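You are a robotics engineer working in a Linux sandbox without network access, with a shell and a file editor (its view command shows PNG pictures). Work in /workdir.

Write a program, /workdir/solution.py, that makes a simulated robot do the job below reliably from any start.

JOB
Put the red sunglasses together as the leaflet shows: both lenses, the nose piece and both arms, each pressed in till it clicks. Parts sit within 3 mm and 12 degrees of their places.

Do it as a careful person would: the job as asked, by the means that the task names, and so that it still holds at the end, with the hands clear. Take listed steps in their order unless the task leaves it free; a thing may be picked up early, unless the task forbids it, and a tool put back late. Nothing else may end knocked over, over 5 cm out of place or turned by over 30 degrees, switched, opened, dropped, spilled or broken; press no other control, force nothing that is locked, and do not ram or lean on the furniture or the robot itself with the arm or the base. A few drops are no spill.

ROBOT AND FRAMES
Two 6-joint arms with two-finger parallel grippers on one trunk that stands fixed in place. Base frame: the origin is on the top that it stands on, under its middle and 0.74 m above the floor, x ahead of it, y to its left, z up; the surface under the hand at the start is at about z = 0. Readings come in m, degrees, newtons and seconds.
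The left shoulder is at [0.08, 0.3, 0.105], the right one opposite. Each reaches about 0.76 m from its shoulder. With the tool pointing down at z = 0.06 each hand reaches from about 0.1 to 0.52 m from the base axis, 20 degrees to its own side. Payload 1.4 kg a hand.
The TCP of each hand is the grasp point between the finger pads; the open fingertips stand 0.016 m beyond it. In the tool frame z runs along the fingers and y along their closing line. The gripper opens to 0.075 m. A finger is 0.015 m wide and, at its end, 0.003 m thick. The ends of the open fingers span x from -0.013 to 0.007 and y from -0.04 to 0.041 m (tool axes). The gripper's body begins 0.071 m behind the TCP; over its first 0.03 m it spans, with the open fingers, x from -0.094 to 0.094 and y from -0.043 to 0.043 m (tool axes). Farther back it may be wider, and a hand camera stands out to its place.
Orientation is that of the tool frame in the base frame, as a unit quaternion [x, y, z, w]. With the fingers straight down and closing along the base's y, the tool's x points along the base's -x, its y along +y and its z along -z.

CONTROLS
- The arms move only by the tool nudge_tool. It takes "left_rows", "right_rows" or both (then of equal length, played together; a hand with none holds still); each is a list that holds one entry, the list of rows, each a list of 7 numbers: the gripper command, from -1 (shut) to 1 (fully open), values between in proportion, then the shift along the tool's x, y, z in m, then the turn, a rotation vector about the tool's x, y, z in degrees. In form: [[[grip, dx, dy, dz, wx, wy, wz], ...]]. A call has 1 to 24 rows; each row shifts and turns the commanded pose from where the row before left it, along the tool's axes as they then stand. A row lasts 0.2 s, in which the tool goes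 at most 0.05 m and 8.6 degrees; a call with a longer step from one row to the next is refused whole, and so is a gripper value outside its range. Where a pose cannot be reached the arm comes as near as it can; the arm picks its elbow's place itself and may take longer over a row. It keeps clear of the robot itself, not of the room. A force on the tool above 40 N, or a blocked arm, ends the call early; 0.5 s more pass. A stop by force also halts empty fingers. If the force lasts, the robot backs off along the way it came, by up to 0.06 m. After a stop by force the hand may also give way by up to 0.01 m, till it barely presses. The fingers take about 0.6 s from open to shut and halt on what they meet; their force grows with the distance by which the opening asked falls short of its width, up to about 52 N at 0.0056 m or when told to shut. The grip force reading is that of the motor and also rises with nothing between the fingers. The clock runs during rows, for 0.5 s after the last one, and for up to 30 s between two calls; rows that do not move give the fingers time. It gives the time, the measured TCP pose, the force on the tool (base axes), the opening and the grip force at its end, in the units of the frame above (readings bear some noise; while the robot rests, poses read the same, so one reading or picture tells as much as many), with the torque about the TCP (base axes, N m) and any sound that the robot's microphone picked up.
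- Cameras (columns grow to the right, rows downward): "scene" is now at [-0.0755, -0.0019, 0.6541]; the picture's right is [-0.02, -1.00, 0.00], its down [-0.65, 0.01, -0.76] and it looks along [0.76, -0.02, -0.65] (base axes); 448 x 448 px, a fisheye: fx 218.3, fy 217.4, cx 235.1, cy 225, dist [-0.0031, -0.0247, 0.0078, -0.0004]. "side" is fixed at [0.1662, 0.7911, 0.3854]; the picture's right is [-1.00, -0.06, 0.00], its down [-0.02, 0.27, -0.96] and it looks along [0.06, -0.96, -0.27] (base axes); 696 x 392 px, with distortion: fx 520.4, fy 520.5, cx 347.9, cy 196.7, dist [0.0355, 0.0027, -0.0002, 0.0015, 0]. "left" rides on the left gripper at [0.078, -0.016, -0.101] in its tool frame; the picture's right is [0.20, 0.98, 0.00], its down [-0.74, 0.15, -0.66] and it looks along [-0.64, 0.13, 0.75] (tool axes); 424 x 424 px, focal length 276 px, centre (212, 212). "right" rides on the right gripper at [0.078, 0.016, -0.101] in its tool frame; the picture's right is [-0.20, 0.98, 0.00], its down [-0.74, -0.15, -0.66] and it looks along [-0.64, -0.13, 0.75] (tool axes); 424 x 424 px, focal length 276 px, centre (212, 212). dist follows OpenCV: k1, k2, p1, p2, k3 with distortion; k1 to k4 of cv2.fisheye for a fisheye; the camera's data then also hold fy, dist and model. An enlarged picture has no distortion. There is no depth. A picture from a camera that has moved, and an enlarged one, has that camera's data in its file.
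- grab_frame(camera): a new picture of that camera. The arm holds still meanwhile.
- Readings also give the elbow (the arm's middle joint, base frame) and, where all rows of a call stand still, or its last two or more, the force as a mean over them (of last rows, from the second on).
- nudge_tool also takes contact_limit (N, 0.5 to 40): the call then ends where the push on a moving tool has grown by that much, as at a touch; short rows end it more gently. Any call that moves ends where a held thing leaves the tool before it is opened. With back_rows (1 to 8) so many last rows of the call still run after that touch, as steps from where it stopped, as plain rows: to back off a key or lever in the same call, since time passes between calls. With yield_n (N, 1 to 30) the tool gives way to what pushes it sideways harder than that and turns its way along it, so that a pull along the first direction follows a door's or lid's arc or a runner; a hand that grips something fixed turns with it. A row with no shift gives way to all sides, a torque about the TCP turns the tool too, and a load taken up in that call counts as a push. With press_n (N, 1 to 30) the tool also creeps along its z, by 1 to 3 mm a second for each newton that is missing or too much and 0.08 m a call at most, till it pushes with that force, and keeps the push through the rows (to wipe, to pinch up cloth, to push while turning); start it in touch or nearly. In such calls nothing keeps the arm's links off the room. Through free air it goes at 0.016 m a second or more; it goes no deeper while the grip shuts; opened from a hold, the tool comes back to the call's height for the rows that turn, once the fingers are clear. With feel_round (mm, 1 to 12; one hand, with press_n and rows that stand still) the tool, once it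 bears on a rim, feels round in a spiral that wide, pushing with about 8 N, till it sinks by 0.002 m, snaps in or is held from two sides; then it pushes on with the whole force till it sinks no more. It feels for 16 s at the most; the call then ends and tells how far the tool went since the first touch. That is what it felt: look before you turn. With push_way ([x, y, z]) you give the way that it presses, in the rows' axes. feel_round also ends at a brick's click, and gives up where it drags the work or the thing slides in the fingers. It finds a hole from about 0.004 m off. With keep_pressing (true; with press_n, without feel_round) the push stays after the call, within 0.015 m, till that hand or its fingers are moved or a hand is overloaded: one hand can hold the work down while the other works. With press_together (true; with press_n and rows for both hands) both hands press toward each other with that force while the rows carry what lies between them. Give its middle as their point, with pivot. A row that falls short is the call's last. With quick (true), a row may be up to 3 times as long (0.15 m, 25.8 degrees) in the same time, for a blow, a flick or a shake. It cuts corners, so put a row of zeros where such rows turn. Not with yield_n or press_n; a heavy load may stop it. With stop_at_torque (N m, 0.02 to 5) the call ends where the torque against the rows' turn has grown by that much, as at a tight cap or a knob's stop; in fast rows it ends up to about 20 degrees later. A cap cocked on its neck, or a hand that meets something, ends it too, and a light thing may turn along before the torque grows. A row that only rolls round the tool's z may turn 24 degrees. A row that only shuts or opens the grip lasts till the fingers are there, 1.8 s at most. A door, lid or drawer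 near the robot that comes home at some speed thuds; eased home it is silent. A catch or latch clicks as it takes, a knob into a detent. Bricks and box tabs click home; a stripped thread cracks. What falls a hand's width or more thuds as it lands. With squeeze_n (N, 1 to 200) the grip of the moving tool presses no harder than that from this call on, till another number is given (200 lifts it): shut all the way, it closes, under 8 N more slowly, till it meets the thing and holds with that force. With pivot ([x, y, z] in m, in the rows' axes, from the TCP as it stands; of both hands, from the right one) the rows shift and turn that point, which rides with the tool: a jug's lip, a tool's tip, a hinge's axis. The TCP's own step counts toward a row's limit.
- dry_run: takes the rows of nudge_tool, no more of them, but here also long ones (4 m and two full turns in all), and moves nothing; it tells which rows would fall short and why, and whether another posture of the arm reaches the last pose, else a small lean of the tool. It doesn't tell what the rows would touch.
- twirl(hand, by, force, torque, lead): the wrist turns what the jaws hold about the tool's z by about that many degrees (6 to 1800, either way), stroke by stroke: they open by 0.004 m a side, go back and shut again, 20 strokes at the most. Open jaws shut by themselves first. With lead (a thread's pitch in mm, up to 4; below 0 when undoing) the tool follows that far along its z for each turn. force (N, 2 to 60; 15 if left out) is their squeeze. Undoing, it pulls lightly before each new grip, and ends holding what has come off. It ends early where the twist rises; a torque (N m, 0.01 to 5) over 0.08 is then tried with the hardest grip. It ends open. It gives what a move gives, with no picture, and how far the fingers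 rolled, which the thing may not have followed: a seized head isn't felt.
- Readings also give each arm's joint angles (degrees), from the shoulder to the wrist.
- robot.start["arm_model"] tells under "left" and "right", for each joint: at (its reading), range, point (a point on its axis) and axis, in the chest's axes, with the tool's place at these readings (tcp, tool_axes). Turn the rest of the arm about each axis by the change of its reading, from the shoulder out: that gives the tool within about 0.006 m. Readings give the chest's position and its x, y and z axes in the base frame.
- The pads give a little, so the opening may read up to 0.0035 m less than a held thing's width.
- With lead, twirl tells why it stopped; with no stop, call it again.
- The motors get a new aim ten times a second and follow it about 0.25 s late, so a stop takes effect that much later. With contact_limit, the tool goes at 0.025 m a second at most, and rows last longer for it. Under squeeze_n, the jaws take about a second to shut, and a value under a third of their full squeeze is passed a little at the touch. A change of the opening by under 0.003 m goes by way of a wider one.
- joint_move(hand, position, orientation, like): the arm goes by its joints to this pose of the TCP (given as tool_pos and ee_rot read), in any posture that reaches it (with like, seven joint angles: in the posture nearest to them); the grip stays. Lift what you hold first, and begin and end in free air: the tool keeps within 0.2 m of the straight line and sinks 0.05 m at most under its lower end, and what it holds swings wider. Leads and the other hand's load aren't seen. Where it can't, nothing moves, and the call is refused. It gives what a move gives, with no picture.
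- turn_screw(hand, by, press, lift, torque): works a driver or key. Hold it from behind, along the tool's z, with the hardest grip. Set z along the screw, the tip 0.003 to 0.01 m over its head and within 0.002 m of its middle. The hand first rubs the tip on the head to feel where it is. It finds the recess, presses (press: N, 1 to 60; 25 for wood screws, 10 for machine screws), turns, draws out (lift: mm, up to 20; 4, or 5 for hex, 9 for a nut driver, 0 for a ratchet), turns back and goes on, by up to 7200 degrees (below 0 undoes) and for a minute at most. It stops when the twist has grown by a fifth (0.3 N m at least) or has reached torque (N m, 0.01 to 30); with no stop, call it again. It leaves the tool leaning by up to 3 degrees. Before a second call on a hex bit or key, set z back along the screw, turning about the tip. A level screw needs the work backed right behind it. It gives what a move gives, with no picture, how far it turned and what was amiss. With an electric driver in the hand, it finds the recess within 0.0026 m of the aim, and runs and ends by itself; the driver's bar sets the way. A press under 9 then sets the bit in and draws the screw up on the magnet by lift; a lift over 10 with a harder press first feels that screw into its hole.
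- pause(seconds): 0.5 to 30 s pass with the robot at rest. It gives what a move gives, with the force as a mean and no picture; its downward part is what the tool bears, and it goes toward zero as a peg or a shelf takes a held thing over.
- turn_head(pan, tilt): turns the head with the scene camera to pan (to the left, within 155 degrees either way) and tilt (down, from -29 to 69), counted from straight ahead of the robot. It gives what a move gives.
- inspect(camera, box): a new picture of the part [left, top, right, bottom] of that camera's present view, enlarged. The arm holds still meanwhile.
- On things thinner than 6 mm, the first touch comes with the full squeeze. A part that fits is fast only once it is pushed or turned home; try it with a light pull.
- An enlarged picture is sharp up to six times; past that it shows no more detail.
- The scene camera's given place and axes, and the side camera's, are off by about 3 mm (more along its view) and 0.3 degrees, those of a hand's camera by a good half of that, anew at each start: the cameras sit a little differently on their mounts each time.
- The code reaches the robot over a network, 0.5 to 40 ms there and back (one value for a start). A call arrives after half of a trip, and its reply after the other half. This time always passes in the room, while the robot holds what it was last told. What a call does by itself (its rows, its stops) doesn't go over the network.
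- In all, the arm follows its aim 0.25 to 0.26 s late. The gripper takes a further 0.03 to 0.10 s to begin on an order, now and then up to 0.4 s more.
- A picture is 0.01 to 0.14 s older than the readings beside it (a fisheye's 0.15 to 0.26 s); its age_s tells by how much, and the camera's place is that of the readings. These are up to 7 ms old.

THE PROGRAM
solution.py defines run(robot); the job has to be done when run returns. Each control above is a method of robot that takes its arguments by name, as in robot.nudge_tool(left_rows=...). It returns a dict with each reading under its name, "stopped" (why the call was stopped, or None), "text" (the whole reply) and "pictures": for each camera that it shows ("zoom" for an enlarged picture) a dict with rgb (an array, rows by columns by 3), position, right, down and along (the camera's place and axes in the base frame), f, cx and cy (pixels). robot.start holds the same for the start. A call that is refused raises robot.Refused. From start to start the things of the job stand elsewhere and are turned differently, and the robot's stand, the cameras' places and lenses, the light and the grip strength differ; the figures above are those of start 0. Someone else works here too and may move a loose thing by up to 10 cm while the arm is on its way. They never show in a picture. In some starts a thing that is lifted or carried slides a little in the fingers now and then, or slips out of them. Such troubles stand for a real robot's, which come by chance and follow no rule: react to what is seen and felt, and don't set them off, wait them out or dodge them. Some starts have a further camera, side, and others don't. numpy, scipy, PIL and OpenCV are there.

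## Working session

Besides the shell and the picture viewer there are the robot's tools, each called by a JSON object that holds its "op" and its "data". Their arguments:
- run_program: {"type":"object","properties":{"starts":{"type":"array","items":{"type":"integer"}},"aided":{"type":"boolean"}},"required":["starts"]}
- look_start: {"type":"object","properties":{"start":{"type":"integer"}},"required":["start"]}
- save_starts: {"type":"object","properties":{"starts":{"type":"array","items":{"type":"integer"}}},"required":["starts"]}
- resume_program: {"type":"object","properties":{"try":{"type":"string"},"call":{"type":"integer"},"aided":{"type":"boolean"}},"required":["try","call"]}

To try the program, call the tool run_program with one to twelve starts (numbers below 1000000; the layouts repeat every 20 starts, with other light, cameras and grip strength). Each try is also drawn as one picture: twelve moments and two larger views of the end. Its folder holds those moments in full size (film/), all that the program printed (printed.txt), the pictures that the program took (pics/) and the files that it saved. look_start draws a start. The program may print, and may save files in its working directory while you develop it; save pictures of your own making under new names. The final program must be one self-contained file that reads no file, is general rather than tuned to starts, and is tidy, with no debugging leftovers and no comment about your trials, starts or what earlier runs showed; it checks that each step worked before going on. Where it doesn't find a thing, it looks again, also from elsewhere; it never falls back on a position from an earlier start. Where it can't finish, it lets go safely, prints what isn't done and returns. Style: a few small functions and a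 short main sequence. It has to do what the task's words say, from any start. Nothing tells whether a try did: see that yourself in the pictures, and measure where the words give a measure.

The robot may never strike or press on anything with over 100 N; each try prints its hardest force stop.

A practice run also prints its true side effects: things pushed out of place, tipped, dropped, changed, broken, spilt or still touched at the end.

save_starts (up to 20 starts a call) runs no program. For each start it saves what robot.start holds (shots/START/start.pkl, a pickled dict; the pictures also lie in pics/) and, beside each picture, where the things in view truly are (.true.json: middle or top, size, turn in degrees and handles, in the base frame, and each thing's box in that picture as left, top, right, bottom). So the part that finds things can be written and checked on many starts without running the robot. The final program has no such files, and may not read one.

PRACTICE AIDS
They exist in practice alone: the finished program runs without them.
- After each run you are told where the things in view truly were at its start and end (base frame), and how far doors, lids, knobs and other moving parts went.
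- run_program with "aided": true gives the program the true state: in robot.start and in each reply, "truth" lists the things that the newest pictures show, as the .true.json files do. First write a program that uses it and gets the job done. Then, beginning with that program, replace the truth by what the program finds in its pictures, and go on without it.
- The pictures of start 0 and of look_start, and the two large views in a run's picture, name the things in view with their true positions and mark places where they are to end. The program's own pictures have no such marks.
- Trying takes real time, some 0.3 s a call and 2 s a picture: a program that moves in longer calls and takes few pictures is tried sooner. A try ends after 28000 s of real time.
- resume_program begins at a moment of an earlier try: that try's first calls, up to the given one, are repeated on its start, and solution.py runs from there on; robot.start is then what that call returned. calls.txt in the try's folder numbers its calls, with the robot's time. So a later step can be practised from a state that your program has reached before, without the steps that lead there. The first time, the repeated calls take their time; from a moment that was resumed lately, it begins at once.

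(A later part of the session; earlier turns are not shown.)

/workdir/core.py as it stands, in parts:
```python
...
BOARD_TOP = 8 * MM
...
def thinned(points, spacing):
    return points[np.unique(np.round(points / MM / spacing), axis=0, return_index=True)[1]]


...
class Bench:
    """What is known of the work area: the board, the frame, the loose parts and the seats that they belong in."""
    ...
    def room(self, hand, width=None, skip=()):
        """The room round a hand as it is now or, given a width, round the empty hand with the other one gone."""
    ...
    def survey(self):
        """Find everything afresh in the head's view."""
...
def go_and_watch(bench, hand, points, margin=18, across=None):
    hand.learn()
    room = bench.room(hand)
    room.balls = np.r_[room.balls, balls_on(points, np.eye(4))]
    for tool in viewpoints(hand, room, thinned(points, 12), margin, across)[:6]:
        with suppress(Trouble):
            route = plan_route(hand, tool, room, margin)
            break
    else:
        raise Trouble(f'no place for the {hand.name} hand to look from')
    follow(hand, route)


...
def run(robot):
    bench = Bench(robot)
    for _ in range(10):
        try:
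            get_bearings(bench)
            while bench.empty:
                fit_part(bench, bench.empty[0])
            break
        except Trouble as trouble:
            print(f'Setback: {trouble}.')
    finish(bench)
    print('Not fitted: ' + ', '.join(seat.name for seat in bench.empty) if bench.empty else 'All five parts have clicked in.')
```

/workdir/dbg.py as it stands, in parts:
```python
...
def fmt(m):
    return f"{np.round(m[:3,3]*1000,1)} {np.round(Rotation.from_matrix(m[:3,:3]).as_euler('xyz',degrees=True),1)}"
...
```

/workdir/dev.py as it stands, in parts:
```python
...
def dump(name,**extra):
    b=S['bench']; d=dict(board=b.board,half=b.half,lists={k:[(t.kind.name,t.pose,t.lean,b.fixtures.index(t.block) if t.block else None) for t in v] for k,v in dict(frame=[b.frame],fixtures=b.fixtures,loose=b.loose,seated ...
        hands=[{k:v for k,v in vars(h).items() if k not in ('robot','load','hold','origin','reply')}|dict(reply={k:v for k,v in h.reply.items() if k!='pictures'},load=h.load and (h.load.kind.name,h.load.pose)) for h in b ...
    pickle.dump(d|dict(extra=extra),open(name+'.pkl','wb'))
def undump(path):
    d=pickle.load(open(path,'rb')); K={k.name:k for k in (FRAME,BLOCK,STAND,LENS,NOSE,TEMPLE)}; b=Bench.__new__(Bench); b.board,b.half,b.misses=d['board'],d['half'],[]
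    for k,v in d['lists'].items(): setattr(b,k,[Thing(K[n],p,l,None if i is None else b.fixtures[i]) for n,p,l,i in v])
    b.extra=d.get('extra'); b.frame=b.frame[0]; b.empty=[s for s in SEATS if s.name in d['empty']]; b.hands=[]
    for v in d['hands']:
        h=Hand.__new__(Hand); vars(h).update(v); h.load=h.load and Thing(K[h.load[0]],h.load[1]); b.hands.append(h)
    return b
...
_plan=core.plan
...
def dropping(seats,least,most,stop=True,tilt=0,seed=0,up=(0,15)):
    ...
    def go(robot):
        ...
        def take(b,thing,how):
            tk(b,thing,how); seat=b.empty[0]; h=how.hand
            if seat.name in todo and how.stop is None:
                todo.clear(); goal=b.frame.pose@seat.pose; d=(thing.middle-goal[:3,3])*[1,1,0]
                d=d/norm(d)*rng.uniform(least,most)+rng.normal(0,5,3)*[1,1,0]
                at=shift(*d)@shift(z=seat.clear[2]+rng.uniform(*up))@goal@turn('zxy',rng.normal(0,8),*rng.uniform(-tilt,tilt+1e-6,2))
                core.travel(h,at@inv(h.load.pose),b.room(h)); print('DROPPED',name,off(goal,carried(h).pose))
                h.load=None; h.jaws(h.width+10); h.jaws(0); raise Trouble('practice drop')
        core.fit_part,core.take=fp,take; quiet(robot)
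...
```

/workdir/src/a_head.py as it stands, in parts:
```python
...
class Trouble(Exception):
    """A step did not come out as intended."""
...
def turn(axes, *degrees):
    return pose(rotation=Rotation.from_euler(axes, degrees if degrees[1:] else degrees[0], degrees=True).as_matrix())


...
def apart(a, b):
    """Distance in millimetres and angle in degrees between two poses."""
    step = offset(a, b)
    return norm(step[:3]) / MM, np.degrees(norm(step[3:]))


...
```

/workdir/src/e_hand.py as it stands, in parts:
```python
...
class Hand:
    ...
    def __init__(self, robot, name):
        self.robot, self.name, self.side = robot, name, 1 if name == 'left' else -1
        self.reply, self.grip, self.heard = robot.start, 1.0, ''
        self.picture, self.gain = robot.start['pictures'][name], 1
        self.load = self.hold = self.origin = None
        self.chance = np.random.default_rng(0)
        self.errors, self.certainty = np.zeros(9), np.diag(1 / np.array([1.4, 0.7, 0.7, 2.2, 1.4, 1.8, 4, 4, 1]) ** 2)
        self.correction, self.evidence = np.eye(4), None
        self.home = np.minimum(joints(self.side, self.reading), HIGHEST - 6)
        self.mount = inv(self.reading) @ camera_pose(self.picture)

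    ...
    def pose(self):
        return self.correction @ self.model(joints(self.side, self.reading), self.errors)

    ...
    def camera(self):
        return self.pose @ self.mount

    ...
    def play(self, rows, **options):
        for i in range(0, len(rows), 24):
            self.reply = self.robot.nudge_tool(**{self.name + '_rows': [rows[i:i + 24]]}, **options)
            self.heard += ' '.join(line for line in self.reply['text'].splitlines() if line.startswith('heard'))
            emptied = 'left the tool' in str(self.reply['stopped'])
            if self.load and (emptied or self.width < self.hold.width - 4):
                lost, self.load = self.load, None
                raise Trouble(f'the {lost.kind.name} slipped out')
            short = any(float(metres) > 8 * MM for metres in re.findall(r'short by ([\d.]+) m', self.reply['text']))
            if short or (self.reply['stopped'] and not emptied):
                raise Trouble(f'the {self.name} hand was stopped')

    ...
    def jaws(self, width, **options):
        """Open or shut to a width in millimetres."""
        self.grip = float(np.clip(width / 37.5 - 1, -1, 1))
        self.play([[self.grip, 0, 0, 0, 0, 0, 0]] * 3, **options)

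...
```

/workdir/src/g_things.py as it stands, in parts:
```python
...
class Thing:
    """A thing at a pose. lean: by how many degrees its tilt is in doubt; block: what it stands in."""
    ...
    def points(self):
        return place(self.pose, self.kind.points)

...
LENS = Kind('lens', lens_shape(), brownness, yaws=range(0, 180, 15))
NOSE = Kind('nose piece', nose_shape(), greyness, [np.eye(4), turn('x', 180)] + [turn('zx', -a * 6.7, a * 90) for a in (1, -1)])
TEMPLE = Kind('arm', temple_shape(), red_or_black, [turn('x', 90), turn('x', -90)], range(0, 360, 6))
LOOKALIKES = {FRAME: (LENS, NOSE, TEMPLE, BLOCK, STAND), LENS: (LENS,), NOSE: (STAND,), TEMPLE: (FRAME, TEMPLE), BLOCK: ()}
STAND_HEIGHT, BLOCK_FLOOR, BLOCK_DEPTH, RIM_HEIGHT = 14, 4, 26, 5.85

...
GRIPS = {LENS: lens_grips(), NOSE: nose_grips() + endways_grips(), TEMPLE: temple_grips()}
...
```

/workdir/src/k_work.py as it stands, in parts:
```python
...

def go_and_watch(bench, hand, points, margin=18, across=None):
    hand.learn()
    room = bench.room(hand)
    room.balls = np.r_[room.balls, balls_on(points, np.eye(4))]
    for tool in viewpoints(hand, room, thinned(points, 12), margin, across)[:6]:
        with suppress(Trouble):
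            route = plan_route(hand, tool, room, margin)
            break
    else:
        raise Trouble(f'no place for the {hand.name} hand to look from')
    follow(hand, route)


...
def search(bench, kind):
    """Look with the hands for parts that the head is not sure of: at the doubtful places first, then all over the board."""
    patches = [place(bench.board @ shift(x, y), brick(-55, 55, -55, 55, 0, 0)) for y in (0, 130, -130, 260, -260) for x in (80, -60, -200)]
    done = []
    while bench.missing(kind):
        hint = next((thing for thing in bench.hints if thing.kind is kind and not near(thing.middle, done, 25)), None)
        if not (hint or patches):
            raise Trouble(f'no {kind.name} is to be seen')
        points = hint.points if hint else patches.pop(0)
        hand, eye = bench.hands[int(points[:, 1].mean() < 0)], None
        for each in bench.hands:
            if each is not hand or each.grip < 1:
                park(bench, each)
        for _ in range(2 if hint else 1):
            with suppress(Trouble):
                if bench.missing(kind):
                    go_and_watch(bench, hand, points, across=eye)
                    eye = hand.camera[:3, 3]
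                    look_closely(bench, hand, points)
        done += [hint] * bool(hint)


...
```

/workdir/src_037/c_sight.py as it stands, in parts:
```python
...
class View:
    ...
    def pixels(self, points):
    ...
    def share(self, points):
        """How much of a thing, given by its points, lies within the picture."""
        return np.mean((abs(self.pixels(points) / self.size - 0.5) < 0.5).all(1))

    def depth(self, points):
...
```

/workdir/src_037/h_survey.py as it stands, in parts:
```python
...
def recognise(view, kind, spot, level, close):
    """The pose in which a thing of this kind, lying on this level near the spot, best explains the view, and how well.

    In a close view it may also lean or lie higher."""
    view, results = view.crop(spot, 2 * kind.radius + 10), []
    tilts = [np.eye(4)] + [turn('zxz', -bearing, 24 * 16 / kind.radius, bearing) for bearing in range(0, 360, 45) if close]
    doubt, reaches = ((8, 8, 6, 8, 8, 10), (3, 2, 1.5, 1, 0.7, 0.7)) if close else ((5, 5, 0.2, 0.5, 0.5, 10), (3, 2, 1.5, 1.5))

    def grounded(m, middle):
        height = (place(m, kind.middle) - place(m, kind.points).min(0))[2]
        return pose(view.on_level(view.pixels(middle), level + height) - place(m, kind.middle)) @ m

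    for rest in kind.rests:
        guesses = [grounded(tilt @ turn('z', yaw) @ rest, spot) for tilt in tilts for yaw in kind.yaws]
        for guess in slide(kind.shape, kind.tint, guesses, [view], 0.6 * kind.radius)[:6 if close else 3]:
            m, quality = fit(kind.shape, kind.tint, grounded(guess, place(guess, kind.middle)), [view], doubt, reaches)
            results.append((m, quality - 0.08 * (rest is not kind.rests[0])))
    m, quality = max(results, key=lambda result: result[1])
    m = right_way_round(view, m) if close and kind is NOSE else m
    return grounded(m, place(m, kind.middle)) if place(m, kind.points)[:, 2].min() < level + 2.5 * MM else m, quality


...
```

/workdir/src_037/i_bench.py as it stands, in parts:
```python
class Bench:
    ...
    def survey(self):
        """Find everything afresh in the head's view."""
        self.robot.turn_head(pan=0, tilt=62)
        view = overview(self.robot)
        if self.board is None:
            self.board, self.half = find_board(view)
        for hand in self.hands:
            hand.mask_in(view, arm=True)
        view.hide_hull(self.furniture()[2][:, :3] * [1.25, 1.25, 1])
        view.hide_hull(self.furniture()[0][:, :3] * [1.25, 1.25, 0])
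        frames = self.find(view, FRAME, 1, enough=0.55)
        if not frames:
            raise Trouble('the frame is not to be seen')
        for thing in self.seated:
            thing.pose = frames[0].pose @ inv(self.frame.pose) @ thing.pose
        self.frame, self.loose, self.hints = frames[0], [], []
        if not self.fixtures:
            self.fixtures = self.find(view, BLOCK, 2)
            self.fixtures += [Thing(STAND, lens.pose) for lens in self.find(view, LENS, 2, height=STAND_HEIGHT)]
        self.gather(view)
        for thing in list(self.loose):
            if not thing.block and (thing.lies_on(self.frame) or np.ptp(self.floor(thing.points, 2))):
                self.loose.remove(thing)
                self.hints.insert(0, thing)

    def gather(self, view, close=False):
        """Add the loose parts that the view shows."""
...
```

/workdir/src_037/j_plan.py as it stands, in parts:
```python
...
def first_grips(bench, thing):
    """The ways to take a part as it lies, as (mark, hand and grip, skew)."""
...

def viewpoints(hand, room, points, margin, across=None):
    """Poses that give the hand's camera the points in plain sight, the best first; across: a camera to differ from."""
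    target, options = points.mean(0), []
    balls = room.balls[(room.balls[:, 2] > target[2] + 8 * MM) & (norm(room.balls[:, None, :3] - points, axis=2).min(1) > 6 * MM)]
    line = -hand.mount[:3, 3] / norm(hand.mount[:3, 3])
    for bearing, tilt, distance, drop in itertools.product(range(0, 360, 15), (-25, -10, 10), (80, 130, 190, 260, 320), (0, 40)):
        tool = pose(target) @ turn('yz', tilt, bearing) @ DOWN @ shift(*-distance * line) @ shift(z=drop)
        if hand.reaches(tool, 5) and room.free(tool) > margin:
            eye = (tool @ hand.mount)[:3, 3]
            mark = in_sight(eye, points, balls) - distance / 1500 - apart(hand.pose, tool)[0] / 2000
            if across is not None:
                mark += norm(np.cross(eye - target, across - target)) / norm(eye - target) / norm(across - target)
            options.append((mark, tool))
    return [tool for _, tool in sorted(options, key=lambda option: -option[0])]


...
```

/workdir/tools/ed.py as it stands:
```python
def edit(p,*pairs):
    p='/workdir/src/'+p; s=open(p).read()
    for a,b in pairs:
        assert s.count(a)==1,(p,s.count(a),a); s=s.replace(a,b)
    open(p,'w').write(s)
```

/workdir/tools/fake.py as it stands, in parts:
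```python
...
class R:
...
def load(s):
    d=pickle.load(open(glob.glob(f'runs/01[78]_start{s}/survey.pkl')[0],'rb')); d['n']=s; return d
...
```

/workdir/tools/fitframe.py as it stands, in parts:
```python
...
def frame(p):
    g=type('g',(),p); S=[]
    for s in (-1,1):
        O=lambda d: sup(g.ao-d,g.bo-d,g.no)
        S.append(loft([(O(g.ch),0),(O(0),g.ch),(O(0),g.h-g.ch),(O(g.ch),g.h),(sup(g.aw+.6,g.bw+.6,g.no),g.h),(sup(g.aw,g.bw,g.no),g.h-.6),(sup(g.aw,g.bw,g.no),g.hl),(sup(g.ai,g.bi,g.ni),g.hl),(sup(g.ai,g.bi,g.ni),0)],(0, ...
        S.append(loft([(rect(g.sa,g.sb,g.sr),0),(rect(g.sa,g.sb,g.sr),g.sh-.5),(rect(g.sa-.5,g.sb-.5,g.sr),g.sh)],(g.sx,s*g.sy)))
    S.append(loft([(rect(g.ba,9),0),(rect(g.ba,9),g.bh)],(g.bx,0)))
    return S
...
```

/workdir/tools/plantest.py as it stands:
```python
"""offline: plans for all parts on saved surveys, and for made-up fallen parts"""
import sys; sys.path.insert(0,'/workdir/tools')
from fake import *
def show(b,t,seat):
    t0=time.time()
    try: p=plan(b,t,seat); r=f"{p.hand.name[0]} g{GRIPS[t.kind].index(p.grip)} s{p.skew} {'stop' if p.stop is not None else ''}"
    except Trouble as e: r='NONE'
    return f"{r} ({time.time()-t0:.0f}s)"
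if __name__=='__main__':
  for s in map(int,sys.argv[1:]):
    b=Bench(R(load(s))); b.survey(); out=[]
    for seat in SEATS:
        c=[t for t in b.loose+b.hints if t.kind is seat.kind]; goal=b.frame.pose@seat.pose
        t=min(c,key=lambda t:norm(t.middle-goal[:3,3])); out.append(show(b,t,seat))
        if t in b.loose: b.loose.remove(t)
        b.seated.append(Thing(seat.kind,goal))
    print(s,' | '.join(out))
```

View /workdir/view/a.png

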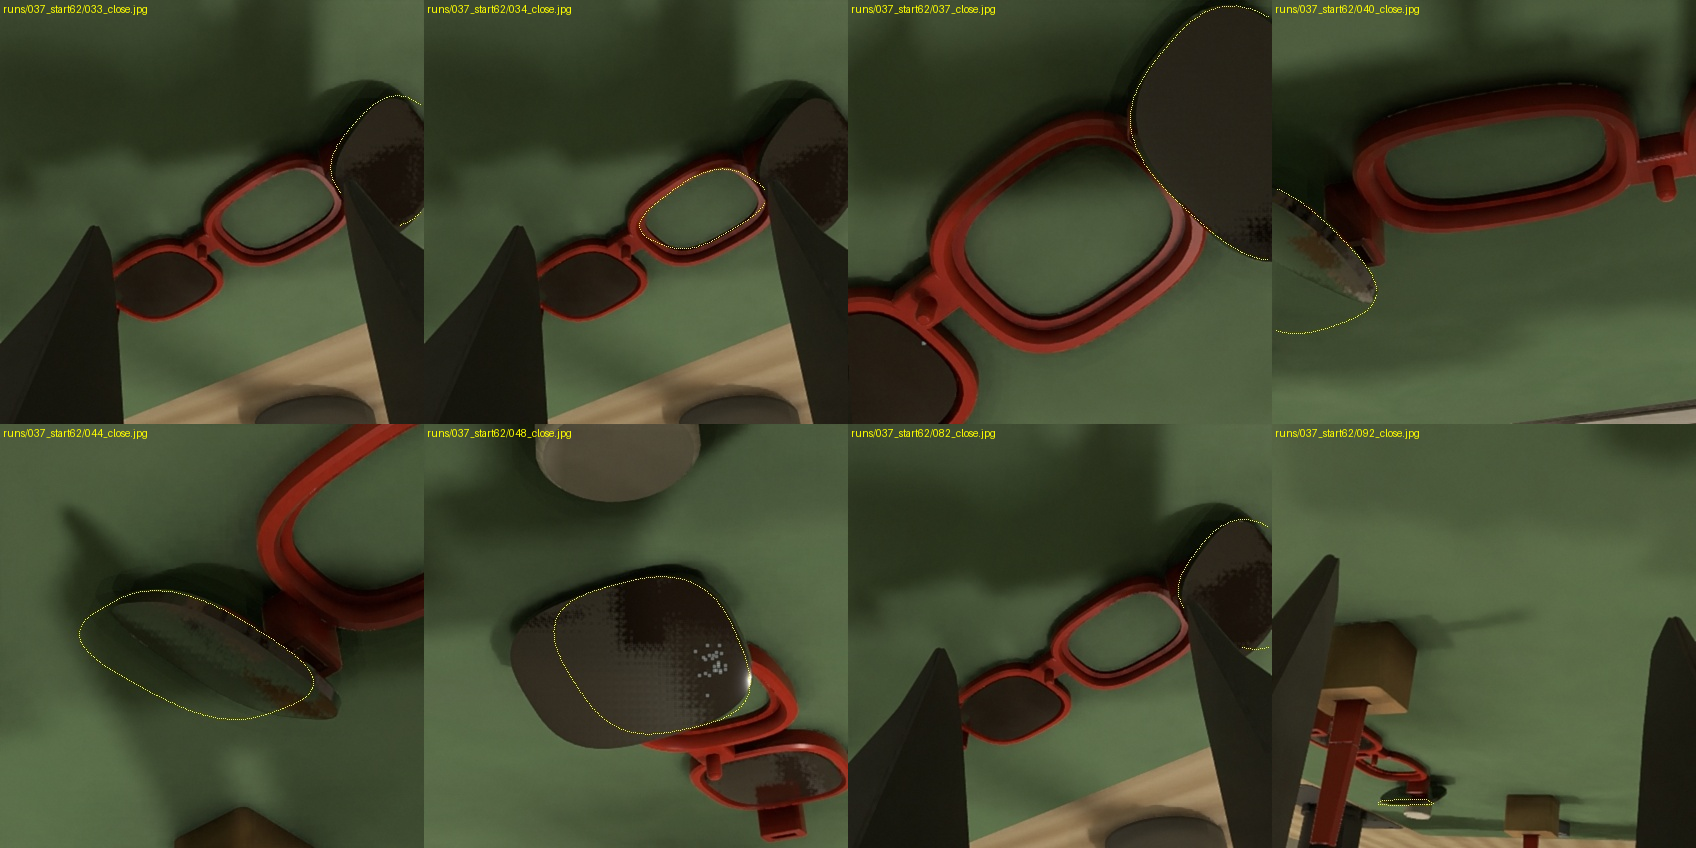

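```bash
cd /workdir && python3 - <<'E'
import sys; sys.path.insert(0,'tools')
from ed import edit
edit('c_sight.py',
('''        """How much of a thing, given by its points, lies within the picture."""
        return np.mean((abs(self.pixels(points) / self.size - 0.5) < 0.5).all(1))
''','''        """How fully a thing, given by its points, shows: less at the picture's edge, and less if seen from low down."""
        ray = self.camera[:3, 3] - points.mean(0)
        return np.mean((abs(self.pixels(points) / self.size - 0.5) < 0.5).all(1)) * min(1, 2.2 * ray[2] / norm(ray))
'''))
edit('h_survey.py',
("    tilts = [np.eye(4)] + [turn('zxz', -bearing, 24 * 16 / kind.radius, bearing) for bearing in range(0, 360, 45) if close]\n",
 "    tilts = [np.eye(4)] + [turn('zxz', -bearing, lean, bearing) for bearing in range(0, 360, 45) for lean in LEANS[kind] if close]\n"))
edit('h_survey.py',("for lean in LEANS[kind] if close]","if close for lean in LEANS[kind]]"))
edit('g_things.py',("STAND_HEIGHT, BLOCK_FLOOR,","LEANS = {LENS: (13, 28), NOSE: (24,), TEMPLE: (5,)}\nSTAND_HEIGHT, BLOCK_FLOOR,"))
edit('j_plan.py',
('''def viewpoints(hand, room, points, margin, across=None):
    """Poses that give the hand's camera the points in plain sight, the best first; across: a camera to differ from."""''',
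'''def viewpoints(hand, room, points, margin, across, steep):
    """Poses that give the hand's camera the points in plain sight, the best first.

    across: a camera to differ from; steep: the weight given to a view from above."""'''),
("apart(hand.pose, tool)[0] / 2000\n","apart(hand.pose, tool)[0] / 2000\n            mark += steep * (eye - target)[2] / norm(eye - target)\n"))
edit('k_work.py',
("margin=18, across=None):","margin=18, across=None, steep=0):"),
("margin, across)[:6]","margin, across, steep)[:6]"),
("go_and_watch(bench, hand, points, across=eye)","go_and_watch(bench, hand, points, across=eye, steep=2)"))
edit('e_hand.py',
("self.load = self.hold = self.origin = None","self.load = self.hold = self.origin = self.lost = None"),
('''                lost, self.load = self.load, None
                raise Trouble(f'the {lost.kind.name} slipped out')''','''                kind, self.load = self.load.kind, None
                self.lost = Thing(kind, pose((*self.pose[:2, 3], BOARD_TOP)) @ kind.rests[0])
                raise Trouble(f'the {kind.name} slipped out')'''))
edit('i_bench.py',("                self.hints.insert(0, thing)\n","                self.hints.insert(0, thing)\n        self.hints += [hand.lost for hand in self.hands if hand.lost]\n"))
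edit('../dev.py',("('robot','load','hold','origin','reply')","('robot','load','hold','origin','reply','lost')"),("h.load=h.load and Thing(K[h.load[0]],h.load[1]);","h.lost=None; h.load=h.load and Thing(K[h.load[0]],h.load[1]);"),
("h.load=None; h.jaws(h.width+10)","h.lost=Thing(h.load.kind,pose((*h.pose[:2,3],BOARD_TOP))@h.load.kind.rests[0]); h.load=None; h.jaws(h.width+10)"))
E
sh tools/build.sh; ls runs/03*/noplan.pkl; cat > /tmp/np.py <<'E'
import sys,glob; sys.path.insert(0,'/workdir')
import dev
from dev import *
for f in sys.argv[1:]:
    b=undump(f); seat=b.empty[0]; t=[t for t in b.loose if t.kind is seat.kind][0]; t0=time.time()
    try: p=dev._plan(b,t,seat); r=(p.hand.name,GRIPS[t.kind].index(p.grip),p.skew,p.stop is not None)
    except Trouble as e: r=e
    print(f,seat.name,fmt(inv(b.frame.pose)@t.pose),len(first_grips(b,t)),r,round(time.time()-t0))
E
python3 /tmp/np.py runs/03*/noplan.pkl
```

```text
runs/036_start106/noplan.pkl
runs/037_start63/noplan.pkl
runs/037_start65/noplan.pkl
[0 t0] plan right grip 0 skew 0 at [ 244.  -178.4   22. ] [0.1 0.1 1.2] stop False
runs/036_start106/noplan.pkl left lens [ -34.6 -148.5   13.9] [ 0.  -0.2 -0.1] 8 ('right', 0, 0, False) 0
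runs/037_start63/noplan.pkl nose piece [-184.9 -271.2   -0.4] [  8.  -21.5  81.3] 0 no way to take the nose piece 0
[0 t0] plan left grip 42 skew 0 at [308.3  19.5  14.4] [91.2 28.4 37.4] stop [377.3   9.4  14.3] [90.   6.7 30.3]
runs/037_start65/noplan.pkl nose piece [31.6  0.3  6.4] [91.  28.2 37. ] 1 ('left', 42, 0, True) 9
```

```bash
cd /workdir && grep -v "_frame\|_thing\|_load" runs/036_start106/log.txt | cut -c1-230 | head -40
```

```text
[8] survey frame [274. -30.   8.] 0; arm [354. 109.  12.] 0; arm [ 355. -169.   12.] -1; lens [ 244. -178.   22.] 1; lens [243. 118.  22.] -1; nose piece [412.  85.   8.] -120 hints []
[14 t14] go_and_watch left [300.6  -4.9  80.9] [179.5  -9.8  30.1]
[21 t29] go_and_watch right [271.7 -71.3  80.4] [179.6  -9.8 -74.7]
[22 t29] fit_part  left lens
[22 t29] plan left grip 1 skew 0 at [243.1 118.4  22. ] [-0.   0.1 -0.8] stop False
[22 t29] hover 
[48 t55] take w 38.3 held [-0.05 -0.05  0.08] [-0.1  0.1  0.2]
[58] !! nudge_tool stopped in row 6 (left hand): the held thing left the tool; the commanded pose is now the measured one [] [-0.4, 0.7, 0.9] [0.7, 0.0, 0.0]
Setback: the left hand was stopped.
[58 t65] back_off 
[69] survey frame [275. -29.   8.] 1; arm [354. 109.  12.] 0; arm [ 355. -169.   12.] -1; lens [ 244. -178.   22.] 1; nose piece [411.  86.   8.] -123 hints [('lens', array([275.,   5.,  10.]))]
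[69 t72] fit_part  left lens
[72 t82] go_and_watch left [261.8  62.6  64. ] [-179.8   10.1   90. ]
   032_close lens q0.85 [275.1   1.6   8.6] [  1.2   1.3 179.3]
   033_close lens q0.32 [267.1  -5.7  11.4] [  1.  -13.5  77.6]
[74 t82] look_closely lens [ 244.  -178.4   22. ] [0.1 0.1 1.2]; nose piece [411.4  85.7   8. ] [   0.   -0. -123.]; lens [275.1   1.6   8.6] [  1.2   1.3 179.3]
Setback: no way to take the left lens.
[74 t82] back_off 
[84] survey frame [275. -29.   8.] 1; arm [354. 109.  12.] 0; arm [ 355. -169.   12.] -1; lens [ 244. -178.   22.] 1; nose piece [412.  85.   8.] -120 hints [('lens', array([275.,   5.,  10.]))]
[84 t93] fit_part  left lens
[87 t104] go_and_watch left [261.6  62.9  63.9] [179.9  10.3  90.2]
   036_close lens q0.83 [274.6   1.8   8.2] [-0.5 -0.2  0.7]
   037_close lens q0.29 [266.6  -5.3  11.6] [  1.6 -13.9  78.8]
[89 t104] look_closely lens [ 244.  -178.4   22. ] [0.1 0.1 1. ]; nose piece [411.7  85.3   8. ] [   0.    -0.  -120.3]; lens [274.6   1.8   8.2] [-0.5 -0.2  0.7]
[95] !! nudge_tool None ['heard: snap'] [3.2, -3.5, 6.4] [-0.2, -0.6, 0.8]
[95 t115] clicks 5 True heard: snap F [3.2, -3.5, 6.4] [275.1   6.1  27.8] [-179.9   -0.1   91.2]
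[97 t118] fit_part  right lens
[97 t118] plan right grip 0 skew 0 at [ 244.  -178.4   22. ] [0.1 0.1 1. ] stop False
[97 t118] hover 
[123 t145] take w 37.8 held [0.22 0.32 0.14] [ 0.1 -0.1 -0.1]
[142] !! nudge_tool None ['heard: snap'] [0.0, 0.3, 0.4] [1.9, 3.0, 7.1]
[142 t167] clicks 5 True heard: snap F [1.9, 3.0, 7.1] [276.  -63.3  27.8] [179.7   0.2 -88.6]
[144 t170] fit_part  nose piece
[144 t170] plan left grip 0 skew 0 at [411.7  85.3   8. ] [   0.    -0.  -120.3] stop False
[144 t170] hover 
[167 t197] take w 13.1 held [ 0.29  0.85 -1.11] [ 0.  -0.1 -0.3]
[171 t207] go_and_watch right [ 296.3 -244.6  112.1] [180.   24.9 -75.5]
[187] !! nudge_tool None ['heard: snap'] [3.2, -2.5, 7.8] [0.6, -0.1, 0.1]
[187 t221] clicks 5 True heard: snap F [3.2, -2.5, 7.8] [283.1 -29.6  33.1] [ 179.7    1.3 -179.9]
[190 t225] fit_part  left arm
```

```bash
cd /workdir && python3 - <<'E'
import sys; sys.path.insert(0,'tools')
from ed import edit
edit('k_work.py',
("        except Trouble as trouble:","        except (Trouble, robot.Refused) as trouble:"),
('''        with suppress(Trouble):
            if hand.load:''','''        with suppress(Trouble, bench.robot.Refused):
            if hand.load:'''),
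('''    with suppress(Trouble):
        if bench.frame:''','''    with suppress(Trouble, bench.robot.Refused):
        if bench.frame:'''))
E
sh tools/build.sh; cp tools/wrapper.py solution.py; python3 -c "import solution" && python3 -m pyflakes core.py; python3 tools/plantest.py 4; cat > /tmp/vp.py <<'E'
import sys; sys.path.insert(0,'/workdir/tools')
from fake import *
b=Bench(R(load(4))); b.survey(); h=b.hands[1]; t=[t for t in b.loose if t.kind is NOSE][0]
for steep in (0,2):
    e=None
    for _ in range(2):
        v=viewpoints(h,b.room(h),thinned(t.points,12),18,e,steep)[0]; e=(v@h.mount)[:3,3]; print(steep,fmt(v),np.round((e-t.middle)*1000))
E
python3 /tmp/vp.py
```

```text
4 l g1 s180  (0s) | r g0 s0  (0s) | r g0 s0  (0s) | l g0 s0  (0s) | r g1 s0  (0s)
0 [ 391.5 -227.4   68.2] [180.  10. -75.] [  11. -161.  139.]
0 [ 315.5 -158.2   51.2] [180.  25. 180.] [-188.   19.   95.]
2 [ 385.8 -206.2   85. ] [180. -10. -75.] [  -4. -106.  183.]
2 [ 386.1 -130.2   85. ] [180. -10. 105.] [ -4.  93. 183.]
python3.13: No module named pyflakes
```

{"op": "run_program", "data": {"starts": [112,113,114,115,116,117,118,119,121,123,129,130]}}

```text
start 112: the program ran to its end; ended at 290 s after 252 calls; force stops 0; side effects: none; picture: runs/040_start112/film.png
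truly, at the start (base frame, m): dark lens middle [0.244, 0.07, 0.024], turned -90.0 degrees; sunglasses arm middle [0.347, 0.062, 0.08], turned -90.0 degrees; dark lens middle [0.244, -0.23, 0.024], turned -90.0 degrees; sunglasses arm middle [0.347, -0.218, 0.08], turned -90.0 degrees; nose piece middle [0.448, -0.239, 0.015], turned -12.0 degrees; green work board middle [0.334, -0.08, 0.019], turned -90.0 degrees; sunglasses frame middle [0.274, -0.08, 0.016], turned -90.0 degrees; leaflet middle [0.629, -0.041, 0.133], turned -89.0 degrees; folded grey t-shirt middle [0.15, 0.598, 0.029], turned -89.0 degrees; folded grey t-shirt middle [0.157, 0.601, 0.009], turned -91.0 degrees
truly, at the end (base frame, m): dark lens middle [0.273, -0.046, 0.012], turned -90.0 degrees; sunglasses arm middle [0.274, -0.012, 0.081], turned -90.0 degrees; dark lens middle [0.274, -0.115, 0.012], turned 90.0 degrees; sunglasses arm middle [0.274, -0.149, 0.081], turned -89.0 degrees; nose piece middle [0.274, -0.081, 0.021], turned -91.0 degrees; green work board middle [0.334, -0.08, 0.019], turned -90.0 degrees; sunglasses frame middle [0.273, -0.081, 0.016], turned -90.0 degrees; leaflet middle [0.629, -0.041, 0.133], turned -89.0 degrees; folded grey t-shirt middle [0.15, 0.598, 0.029], turned -89.0 degrees; folded grey t-shirt middle [0.157, 0.601, 0.009], turned -91.0 degrees
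calls 252 t 290.3 cpu 23

start 113: the program ran to its end; ended at 541 s after 467 calls; force stops 0; side effects: none; picture: runs/040_start113/film.png
truly, at the start (base frame, m): dark lens middle [0.244, 0.12, 0.024], turned -90.0 degrees; sunglasses arm middle [0.347, 0.112, 0.08], turned -90.0 degrees; dark lens middle [0.244, -0.18, 0.024], turned -90.0 degrees; sunglasses arm middle [0.347, -0.168, 0.08], turned -90.0 degrees; nose piece middle [0.283, 0.208, 0.015], turned -69.0 degrees; green work board middle [0.334, -0.03, 0.019], turned -90.0 degrees; sunglasses frame middle [0.274, -0.03, 0.016], turned -90.0 degrees; leaflet middle [0.626, -0.067, 0.133], turned -91.0 degrees; folded grey t-shirt middle [0.15, 0.648, 0.029], turned -89.0 degrees
truly, at the end (base frame, m): dark lens middle [0.279, 0.004, 0.012], turned -95.0 degrees; sunglasses arm middle [0.282, 0.038, 0.081], turned -95.0 degrees; dark lens middle [0.272, -0.065, 0.012], turned -95.0 degrees; sunglasses arm middle [0.27, -0.098, 0.081], turned -95.0 degrees; nose piece middle [0.276, -0.03, 0.021], turned -95.0 degrees; green work board middle [0.334, -0.03, 0.019], turned -90.0 degrees; leaflet middle [0.626, -0.067, 0.133], turned -91.0 degrees; sunglasses frame middle [0.275, -0.03, 0.016], turned -95.0 degrees
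Setback: the lens slipped out.
Setback: the lens slipped out.
Setback: the right lens does not go in.
Setback: the lens was not caught.
calls 467 t 541.4 cpu 66

start 114: the program ran to its end; ended at 312 s after 266 calls; force stops 0; side effects: none; picture: runs/040_start114/film.png
truly, at the start (base frame, m): dark lens middle [0.244, 0.12, 0.024], turned -90.0 degrees; sunglasses arm middle [0.347, 0.112, 0.08], turned -90.0 degrees; dark lens middle [0.244, -0.18, 0.024], turned -90.0 degrees; sunglasses arm middle [0.347, -0.168, 0.08], turned -90.0 degrees; nose piece middle [0.188, 0.181, 0.015], turned 145.0 degrees; green work board middle [0.334, -0.03, 0.019], turned -90.0 degrees; sunglasses frame middle [0.274, -0.03, 0.016], turned -90.0 degrees; leaflet middle [0.622, -0.048, 0.133], turned -92.0 degrees; folded grey t-shirt middle [0.15, 0.648, 0.029], turned -89.0 degrees
truly, at the end (base frame, m): dark lens middle [0.274, 0.005, 0.012], turned -89.0 degrees; sunglasses arm middle [0.275, 0.039, 0.081], turned -90.0 degrees; dark lens middle [0.275, -0.064, 0.012], turned 91.0 degrees; sunglasses arm middle [0.277, -0.098, 0.081], turned -89.0 degrees; nose piece middle [0.276, -0.03, 0.021], turned -90.0 degrees; green work board middle [0.334, -0.03, 0.019], turned -90.0 degrees; sunglasses frame middle [0.275, -0.03, 0.016], turned -89.0 degrees; leaflet middle [0.622, -0.048, 0.133], turned -92.0 degrees
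calls 266 t 312.4 cpu 26

start 115: the program ran to its end; ended at 299 s after 270 calls; force stops 0; side effects: none; picture: runs/040_start115/film.png
truly, at the start (base frame, m): dark lens middle [0.244, 0.17, 0.024], turned -90.0 degrees; sunglasses arm middle [0.347, 0.162, 0.08], turned -90.0 degrees; dark lens middle [0.244, -0.13, 0.024], turned -90.0 degrees; sunglasses arm middle [0.347, -0.118, 0.08], turned -90.0 degrees; nose piece middle [0.329, -0.011, 0.015], turned -35.0 degrees; green work board middle [0.334, 0.02, 0.019], turned -90.0 degrees; sunglasses frame middle [0.274, 0.02, 0.016], turned -90.0 degrees; leaflet middle [0.626, 0.05, 0.133], turned -92.0 degrees
truly, at the end (base frame, m): dark lens middle [0.272, 0.054, 0.012], turned -90.0 degrees; sunglasses arm middle [0.273, 0.088, 0.081], turned -90.0 degrees; dark lens middle [0.272, -0.015, 0.012], turned -90.0 degrees; sunglasses arm middle [0.273, -0.049, 0.081], turned -90.0 degrees; nose piece middle [0.273, 0.019, 0.021], turned -90.0 degrees; green work board middle [0.334, 0.02, 0.019], turned -90.0 degrees; sunglasses frame middle [0.272, 0.019, 0.016], turned -90.0 degrees; leaflet middle [0.626, 0.05, 0.133], turned -92.0 degrees
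calls 270 t 298.9 cpu 25

start 116: the program ran to its end; ended at 384 s after 329 calls; force stops 0; side effects: none; picture: runs/040_start116/film.png
truly, at the start (base frame, m): dark lens middle [0.194, 0.12, 0.024], turned -90.0 degrees; sunglasses arm middle [0.297, 0.112, 0.08], turned -90.0 degrees; dark lens middle [0.194, -0.18, 0.024], turned -90.0 degrees; sunglasses arm middle [0.297, -0.168, 0.08], turned -90.0 degrees; nose piece middle [0.294, 0.145, 0.015], turned 5.0 degrees; leaflet middle [0.565, 0.075, 0.133], turned -89.0 degrees; green work board middle [0.284, -0.03, 0.019], turned -90.0 degrees; sunglasses frame middle [0.224, -0.03, 0.016], turned -90.0 degrees
truly, at the end (base frame, m): dark lens middle [0.225, 0.004, 0.012], turned -90.0 degrees; sunglasses arm middle [0.225, 0.038, 0.081], turned -90.0 degrees; dark lens middle [0.224, -0.065, 0.012], turned -90.0 degrees; sunglasses arm middle [0.225, -0.099, 0.081], turned -90.0 degrees; nose piece middle [0.225, -0.03, 0.021], turned -90.0 degrees; leaflet middle [0.565, 0.075, 0.133], turned -89.0 degrees; green work board middle [0.284, -0.03, 0.019], turned -90.0 degrees; sunglasses frame middle [0.225, -0.03, 0.016], turned -90.0 degrees
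Setback: the nose piece is not where it was.
calls 329 t 384.5 cpu 39

start 117: the program ran to its end; ended at 292 s after 267 calls; force stops 0; side effects: none; picture: runs/040_start117/film.png
truly, at the start (base frame, m): dark lens middle [0.244, 0.07, 0.024], turned -90.0 degrees; sunglasses arm middle [0.347, 0.062, 0.08], turned -90.0 degrees; dark lens middle [0.244, -0.23, 0.024], turned -90.0 degrees; sunglasses arm middle [0.347, -0.218, 0.08], turned -90.0 degrees; nose piece middle [0.084, -0.041, 0.007], turned -3.0 degrees; green work board middle [0.334, -0.08, 0.019], turned -90.0 degrees; sunglasses frame middle [0.274, -0.08, 0.016], turned -90.0 degrees; leaflet middle [0.625, -0.084, 0.133], turned -92.0 degrees; folded grey t-shirt middle [0.15, 0.598, 0.029], turned -89.0 degrees; folded grey t-shirt middle [0.157, 0.601, 0.009], turned -91.0 degrees
truly, at the end (base frame, m): dark lens middle [0.274, -0.045, 0.012], turned -90.0 degrees; sunglasses arm middle [0.275, -0.011, 0.081], turned -90.0 degrees; dark lens middle [0.274, -0.114, 0.012], turned -90.0 degrees; sunglasses arm middle [0.274, -0.148, 0.081], turned -90.0 degrees; nose piece middle [0.275, -0.08, 0.021], turned -91.0 degrees; green work board middle [0.334, -0.08, 0.019], turned -90.0 degrees; sunglasses frame middle [0.274, -0.08, 0.016], turned -90.0 degrees; leaflet middle [0.625, -0.084, 0.133], turned -92.0 degrees; folded grey t-shirt middle [0.15, 0.598, 0.029], turned -89.0 degrees; folded grey t-shirt middle [0.157, 0.601, 0.009], turned -91.0 degrees
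calls 267 t 291.8 cpu 24

start 118: the program ran to its end; ended at 460 s after 419 calls; force stops 0; side effects: none; picture: runs/040_start118/film.png
truly, at the start (base frame, m): dark lens middle [0.244, 0.12, 0.024], turned -90.0 degrees; sunglasses arm middle [0.347, 0.112, 0.08], turned -90.0 degrees; dark lens middle [0.244, -0.18, 0.024], turned -90.0 degrees; sunglasses arm middle [0.347, -0.168, 0.08], turned -90.0 degrees; nose piece middle [0.091, 0.078, 0.007], turned 115.0 degrees; green work board middle [0.334, -0.03, 0.019], turned -90.0 degrees; sunglasses frame middle [0.274, -0.03, 0.016], turned -90.0 degrees; leaflet middle [0.633, -0.044, 0.133], turned -92.0 degrees; folded grey t-shirt middle [0.15, 0.648, 0.029], turned -89.0 degrees
truly, at the end (base frame, m): dark lens middle [0.273, 0.004, 0.012], turned -89.0 degrees; sunglasses arm middle [0.274, 0.038, 0.081], turned -90.0 degrees; dark lens middle [0.274, -0.065, 0.012], turned -89.0 degrees; sunglasses arm middle [0.275, -0.099, 0.081], turned -89.0 degrees; nose piece middle [0.275, -0.03, 0.021], turned -89.0 degrees; green work board middle [0.334, -0.03, 0.019], turned -90.0 degrees; sunglasses frame middle [0.274, -0.03, 0.016], turned -90.0 degrees; leaflet middle [0.633, -0.044, 0.133], turned -92.0 degrees
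Setback: the nose piece is not to be seen in the hand.
Setback: the nose piece is not to be seen in the hand.
Setback: the nose piece is not to be seen in the hand.
Setback: the nose piece is not to be seen in the hand.
Setback: the nose piece is not to be seen in the hand.
Setback: the nose piece is not to be seen in the hand.
calls 419 t 459.7 cpu 49

start 119: the program ran to its end; ended at 374 s after 307 calls; force stops 0; side effects: none; picture: runs/040_start119/film.png
truly, at the start (base frame, m): dark lens middle [0.244, 0.12, 0.024], turned -90.0 degrees; sunglasses arm middle [0.347, 0.112, 0.08], turned -90.0 degrees; dark lens middle [0.244, -0.18, 0.024], turned -90.0 degrees; sunglasses arm middle [0.347, -0.168, 0.08], turned -90.0 degrees; nose piece middle [0.172, 0.054, 0.015], turned -32.0 degrees; green work board middle [0.334, -0.03, 0.019], turned -90.0 degrees; sunglasses frame middle [0.274, -0.03, 0.016], turned -90.0 degrees; leaflet middle [0.624, -0.064, 0.133], turned -91.0 degrees; folded grey t-shirt middle [0.15, 0.648, 0.029], turned -89.0 degrees; folded grey t-shirt middle [0.157, 0.651, 0.009], turned -91.0 degrees
truly, at the end (base frame, m): dark lens middle [0.274, 0.004, 0.012], turned -90.0 degrees; sunglasses arm middle [0.274, 0.038, 0.081], turned -89.0 degrees; dark lens middle [0.273, -0.065, 0.012], turned -90.0 degrees; sunglasses arm middle [0.274, -0.099, 0.081], turned -89.0 degrees; nose piece middle [0.274, -0.03, 0.021], turned -90.0 degrees; green work board middle [0.334, -0.03, 0.019], turned -90.0 degrees; leaflet middle [0.624, -0.064, 0.133], turned -91.0 degrees; sunglasses frame middle [0.274, -0.03, 0.016], turned -90.0 degrees; folded grey t-shirt middle [0.15, 0.648, 0.029],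 turned -89.0 degrees; folded grey t-shirt middle [0.157, 0.651, 0.009], turned -91.0 degrees
Setback: the lens slipped out.
calls 307 t 374.2 cpu 49

start 121: the program ran to its end; ended at 344 s after 295 calls; force stops 0; side effects: none; picture: runs/040_start121/film.png
truly, at the start (base frame, m): dark lens middle [0.244, 0.12, 0.024], turned -90.0 degrees; sunglasses arm middle [0.347, 0.112, 0.08], turned -90.0 degrees; dark lens middle [0.244, -0.18, 0.024], turned -90.0 degrees; sunglasses arm middle [0.347, -0.168, 0.08], turned -90.0 degrees; nose piece middle [0.334, 0.031, 0.015], turned 95.0 degrees; green work board middle [0.334, -0.03, 0.019], turned -90.0 degrees; sunglasses frame middle [0.274, -0.03, 0.016], turned -90.0 degrees; leaflet middle [0.618, -0.068, 0.133], turned -90.0 degrees; folded grey t-shirt middle [0.15, 0.648, 0.029], turned -89.0 degrees
truly, at the end (base frame, m): dark lens middle [0.272, 0.005, 0.012], turned -90.0 degrees; sunglasses arm middle [0.273, 0.039, 0.081], turned -89.0 degrees; dark lens middle [0.273, -0.064, 0.012], turned -89.0 degrees; sunglasses arm middle [0.273, -0.099, 0.081], turned -89.0 degrees; nose piece middle [0.273, -0.03, 0.021], turned -90.0 degrees; green work board middle [0.334, -0.03, 0.019], turned -90.0 degrees; leaflet middle [0.618, -0.068, 0.133], turned -90.0 degrees; sunglasses frame middle [0.273, -0.03, 0.016], turned -90.0 degrees
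Setback: the nose piece is not to be seen in the hand.
Setback: the nose piece is not to be seen in the hand.
calls 295 t 344.1 cpu 33

start 123: the program ran to its end; ended at 482 s after 345 calls; force stops 0; side effects: none; picture: runs/040_start123/film.png
truly, at the start (base frame, m): dark lens middle [0.244, 0.22, 0.024], turned -90.0 degrees; sunglasses arm middle [0.347, 0.212, 0.08], turned -90.0 degrees; dark lens middle [0.244, -0.08, 0.024], turned -90.0 degrees; sunglasses arm middle [0.347, -0.068, 0.08], turned -90.0 degrees; nose piece middle [0.064, 0.056, 0.007], turned -128.0 degrees; green work board middle [0.334, 0.07, 0.019], turned -90.0 degrees; sunglasses frame middle [0.274, 0.07, 0.016], turned -90.0 degrees; leaflet middle [0.635, 0.065, 0.133], turned -89.0 degrees
truly, at the end (base frame, m): dark lens middle [0.274, 0.105, 0.012], turned -90.0 degrees; sunglasses arm middle [0.347, 0.212, 0.08], turned -90.0 degrees; dark lens middle [0.274, 0.036, 0.012], turned -89.0 degrees; sunglasses arm middle [0.347, -0.068, 0.08], turned -90.0 degrees; nose piece middle [0.064, 0.056, 0.007], turned -128.0 degrees; green work board middle [0.334, 0.07, 0.019], turned -90.0 degrees; sunglasses frame middle [0.274, 0.07, 0.016], turned -90.0 degrees; leaflet middle [0.635, 0.065, 0.133], turned -89.0 degrees
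Setback: the nose piece is not where it was.
Setback: the nose piece is not where it was.
Setback: the nose piece is not where it was.
Setback: the nose piece is not where it was.
Setback: the nose piece is not where it was.
Not fitted: nose piece, left arm, right arm
calls 345 t 482.1 cpu 107

start 129: the program ran to its end; ended at 359 s after 299 calls; force stops 0; side effects: none; picture: runs/040_start129/film.png
truly, at the start (base frame, m): dark lens middle [0.194, 0.17, 0.024], turned -90.0 degrees; sunglasses arm middle [0.297, 0.162, 0.08], turned -90.0 degrees; dark lens middle [0.194, -0.13, 0.024], turned -90.0 degrees; sunglasses arm middle [0.297, -0.118, 0.08], turned -90.0 degrees; nose piece middle [0.346, 0.186, 0.015], turned -154.0 degrees; leaflet middle [0.58, -0.068, 0.133], turned -89.0 degrees; green work board middle [0.284, 0.02, 0.019], turned -90.0 degrees; sunglasses frame middle [0.224, 0.02, 0.016], turned -90.0 degrees
truly, at the end (base frame, m): dark lens middle [0.224, 0.054, 0.012], turned -90.0 degrees; sunglasses arm middle [0.224, 0.088, 0.081], turned -90.0 degrees; dark lens middle [0.223, -0.015, 0.012], turned -90.0 degrees; sunglasses arm middle [0.224, -0.049, 0.081], turned -90.0 degrees; nose piece middle [0.224, 0.019, 0.021], turned -90.0 degrees; leaflet middle [0.58, -0.068, 0.133], turned -89.0 degrees; green work board middle [0.284, 0.02, 0.019], turned -90.0 degrees; sunglasses frame middle [0.224, 0.019, 0.016], turned -90.0 degrees
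Setback: the lens slipped out.
calls 299 t 358.6 cpu 34

start 130: the program ran to its end; ended at 179 s after 185 calls; force stops 0; side effects: none; picture: runs/040_start130/film.png
truly, at the start (base frame, m): dark lens middle [0.244, 0.17, 0.024], turned -90.0 degrees; sunglasses arm middle [0.347, 0.162, 0.08], turned -90.0 degrees; dark lens middle [0.244, -0.13, 0.024], turned -90.0 degrees; sunglasses arm middle [0.347, -0.118, 0.08], turned -90.0 degrees; nose piece middle [0.296, -0.153, 0.015], turned 92.0 degrees; green work board middle [0.334, 0.02, 0.019], turned -90.0 degrees; sunglasses frame middle [0.274, 0.02, 0.016], turned -90.0 degrees; leaflet middle [0.627, 0.05, 0.133], turned -91.0 degrees
truly, at the end (base frame, m): dark lens middle [0.274, 0.055, 0.012], turned -90.0 degrees; sunglasses arm middle [0.347, 0.162, 0.08], turned -90.0 degrees; dark lens middle [0.274, -0.014, 0.012], turned -90.0 degrees; sunglasses arm middle [0.347, -0.118, 0.08], turned -90.0 degrees; nose piece middle [0.296, -0.153, 0.015], turned 92.0 degrees; green work board middle [0.334, 0.02, 0.019], turned -90.0 degrees; leaflet middle [0.627, 0.05, 0.133], turned -91.0 degrees; sunglasses frame middle [0.274, 0.02, 0.016], turned -90.0 degrees
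Setback: no way to take the nose piece.
Setback: no way to take the nose piece.
Setback: no way to take the nose piece.
Setback: no way to take the nose piece.
Setback: no way to take the nose piece.
Not fitted: nose piece, left arm, right arm
calls 185 t 178.2 cpu 47
```

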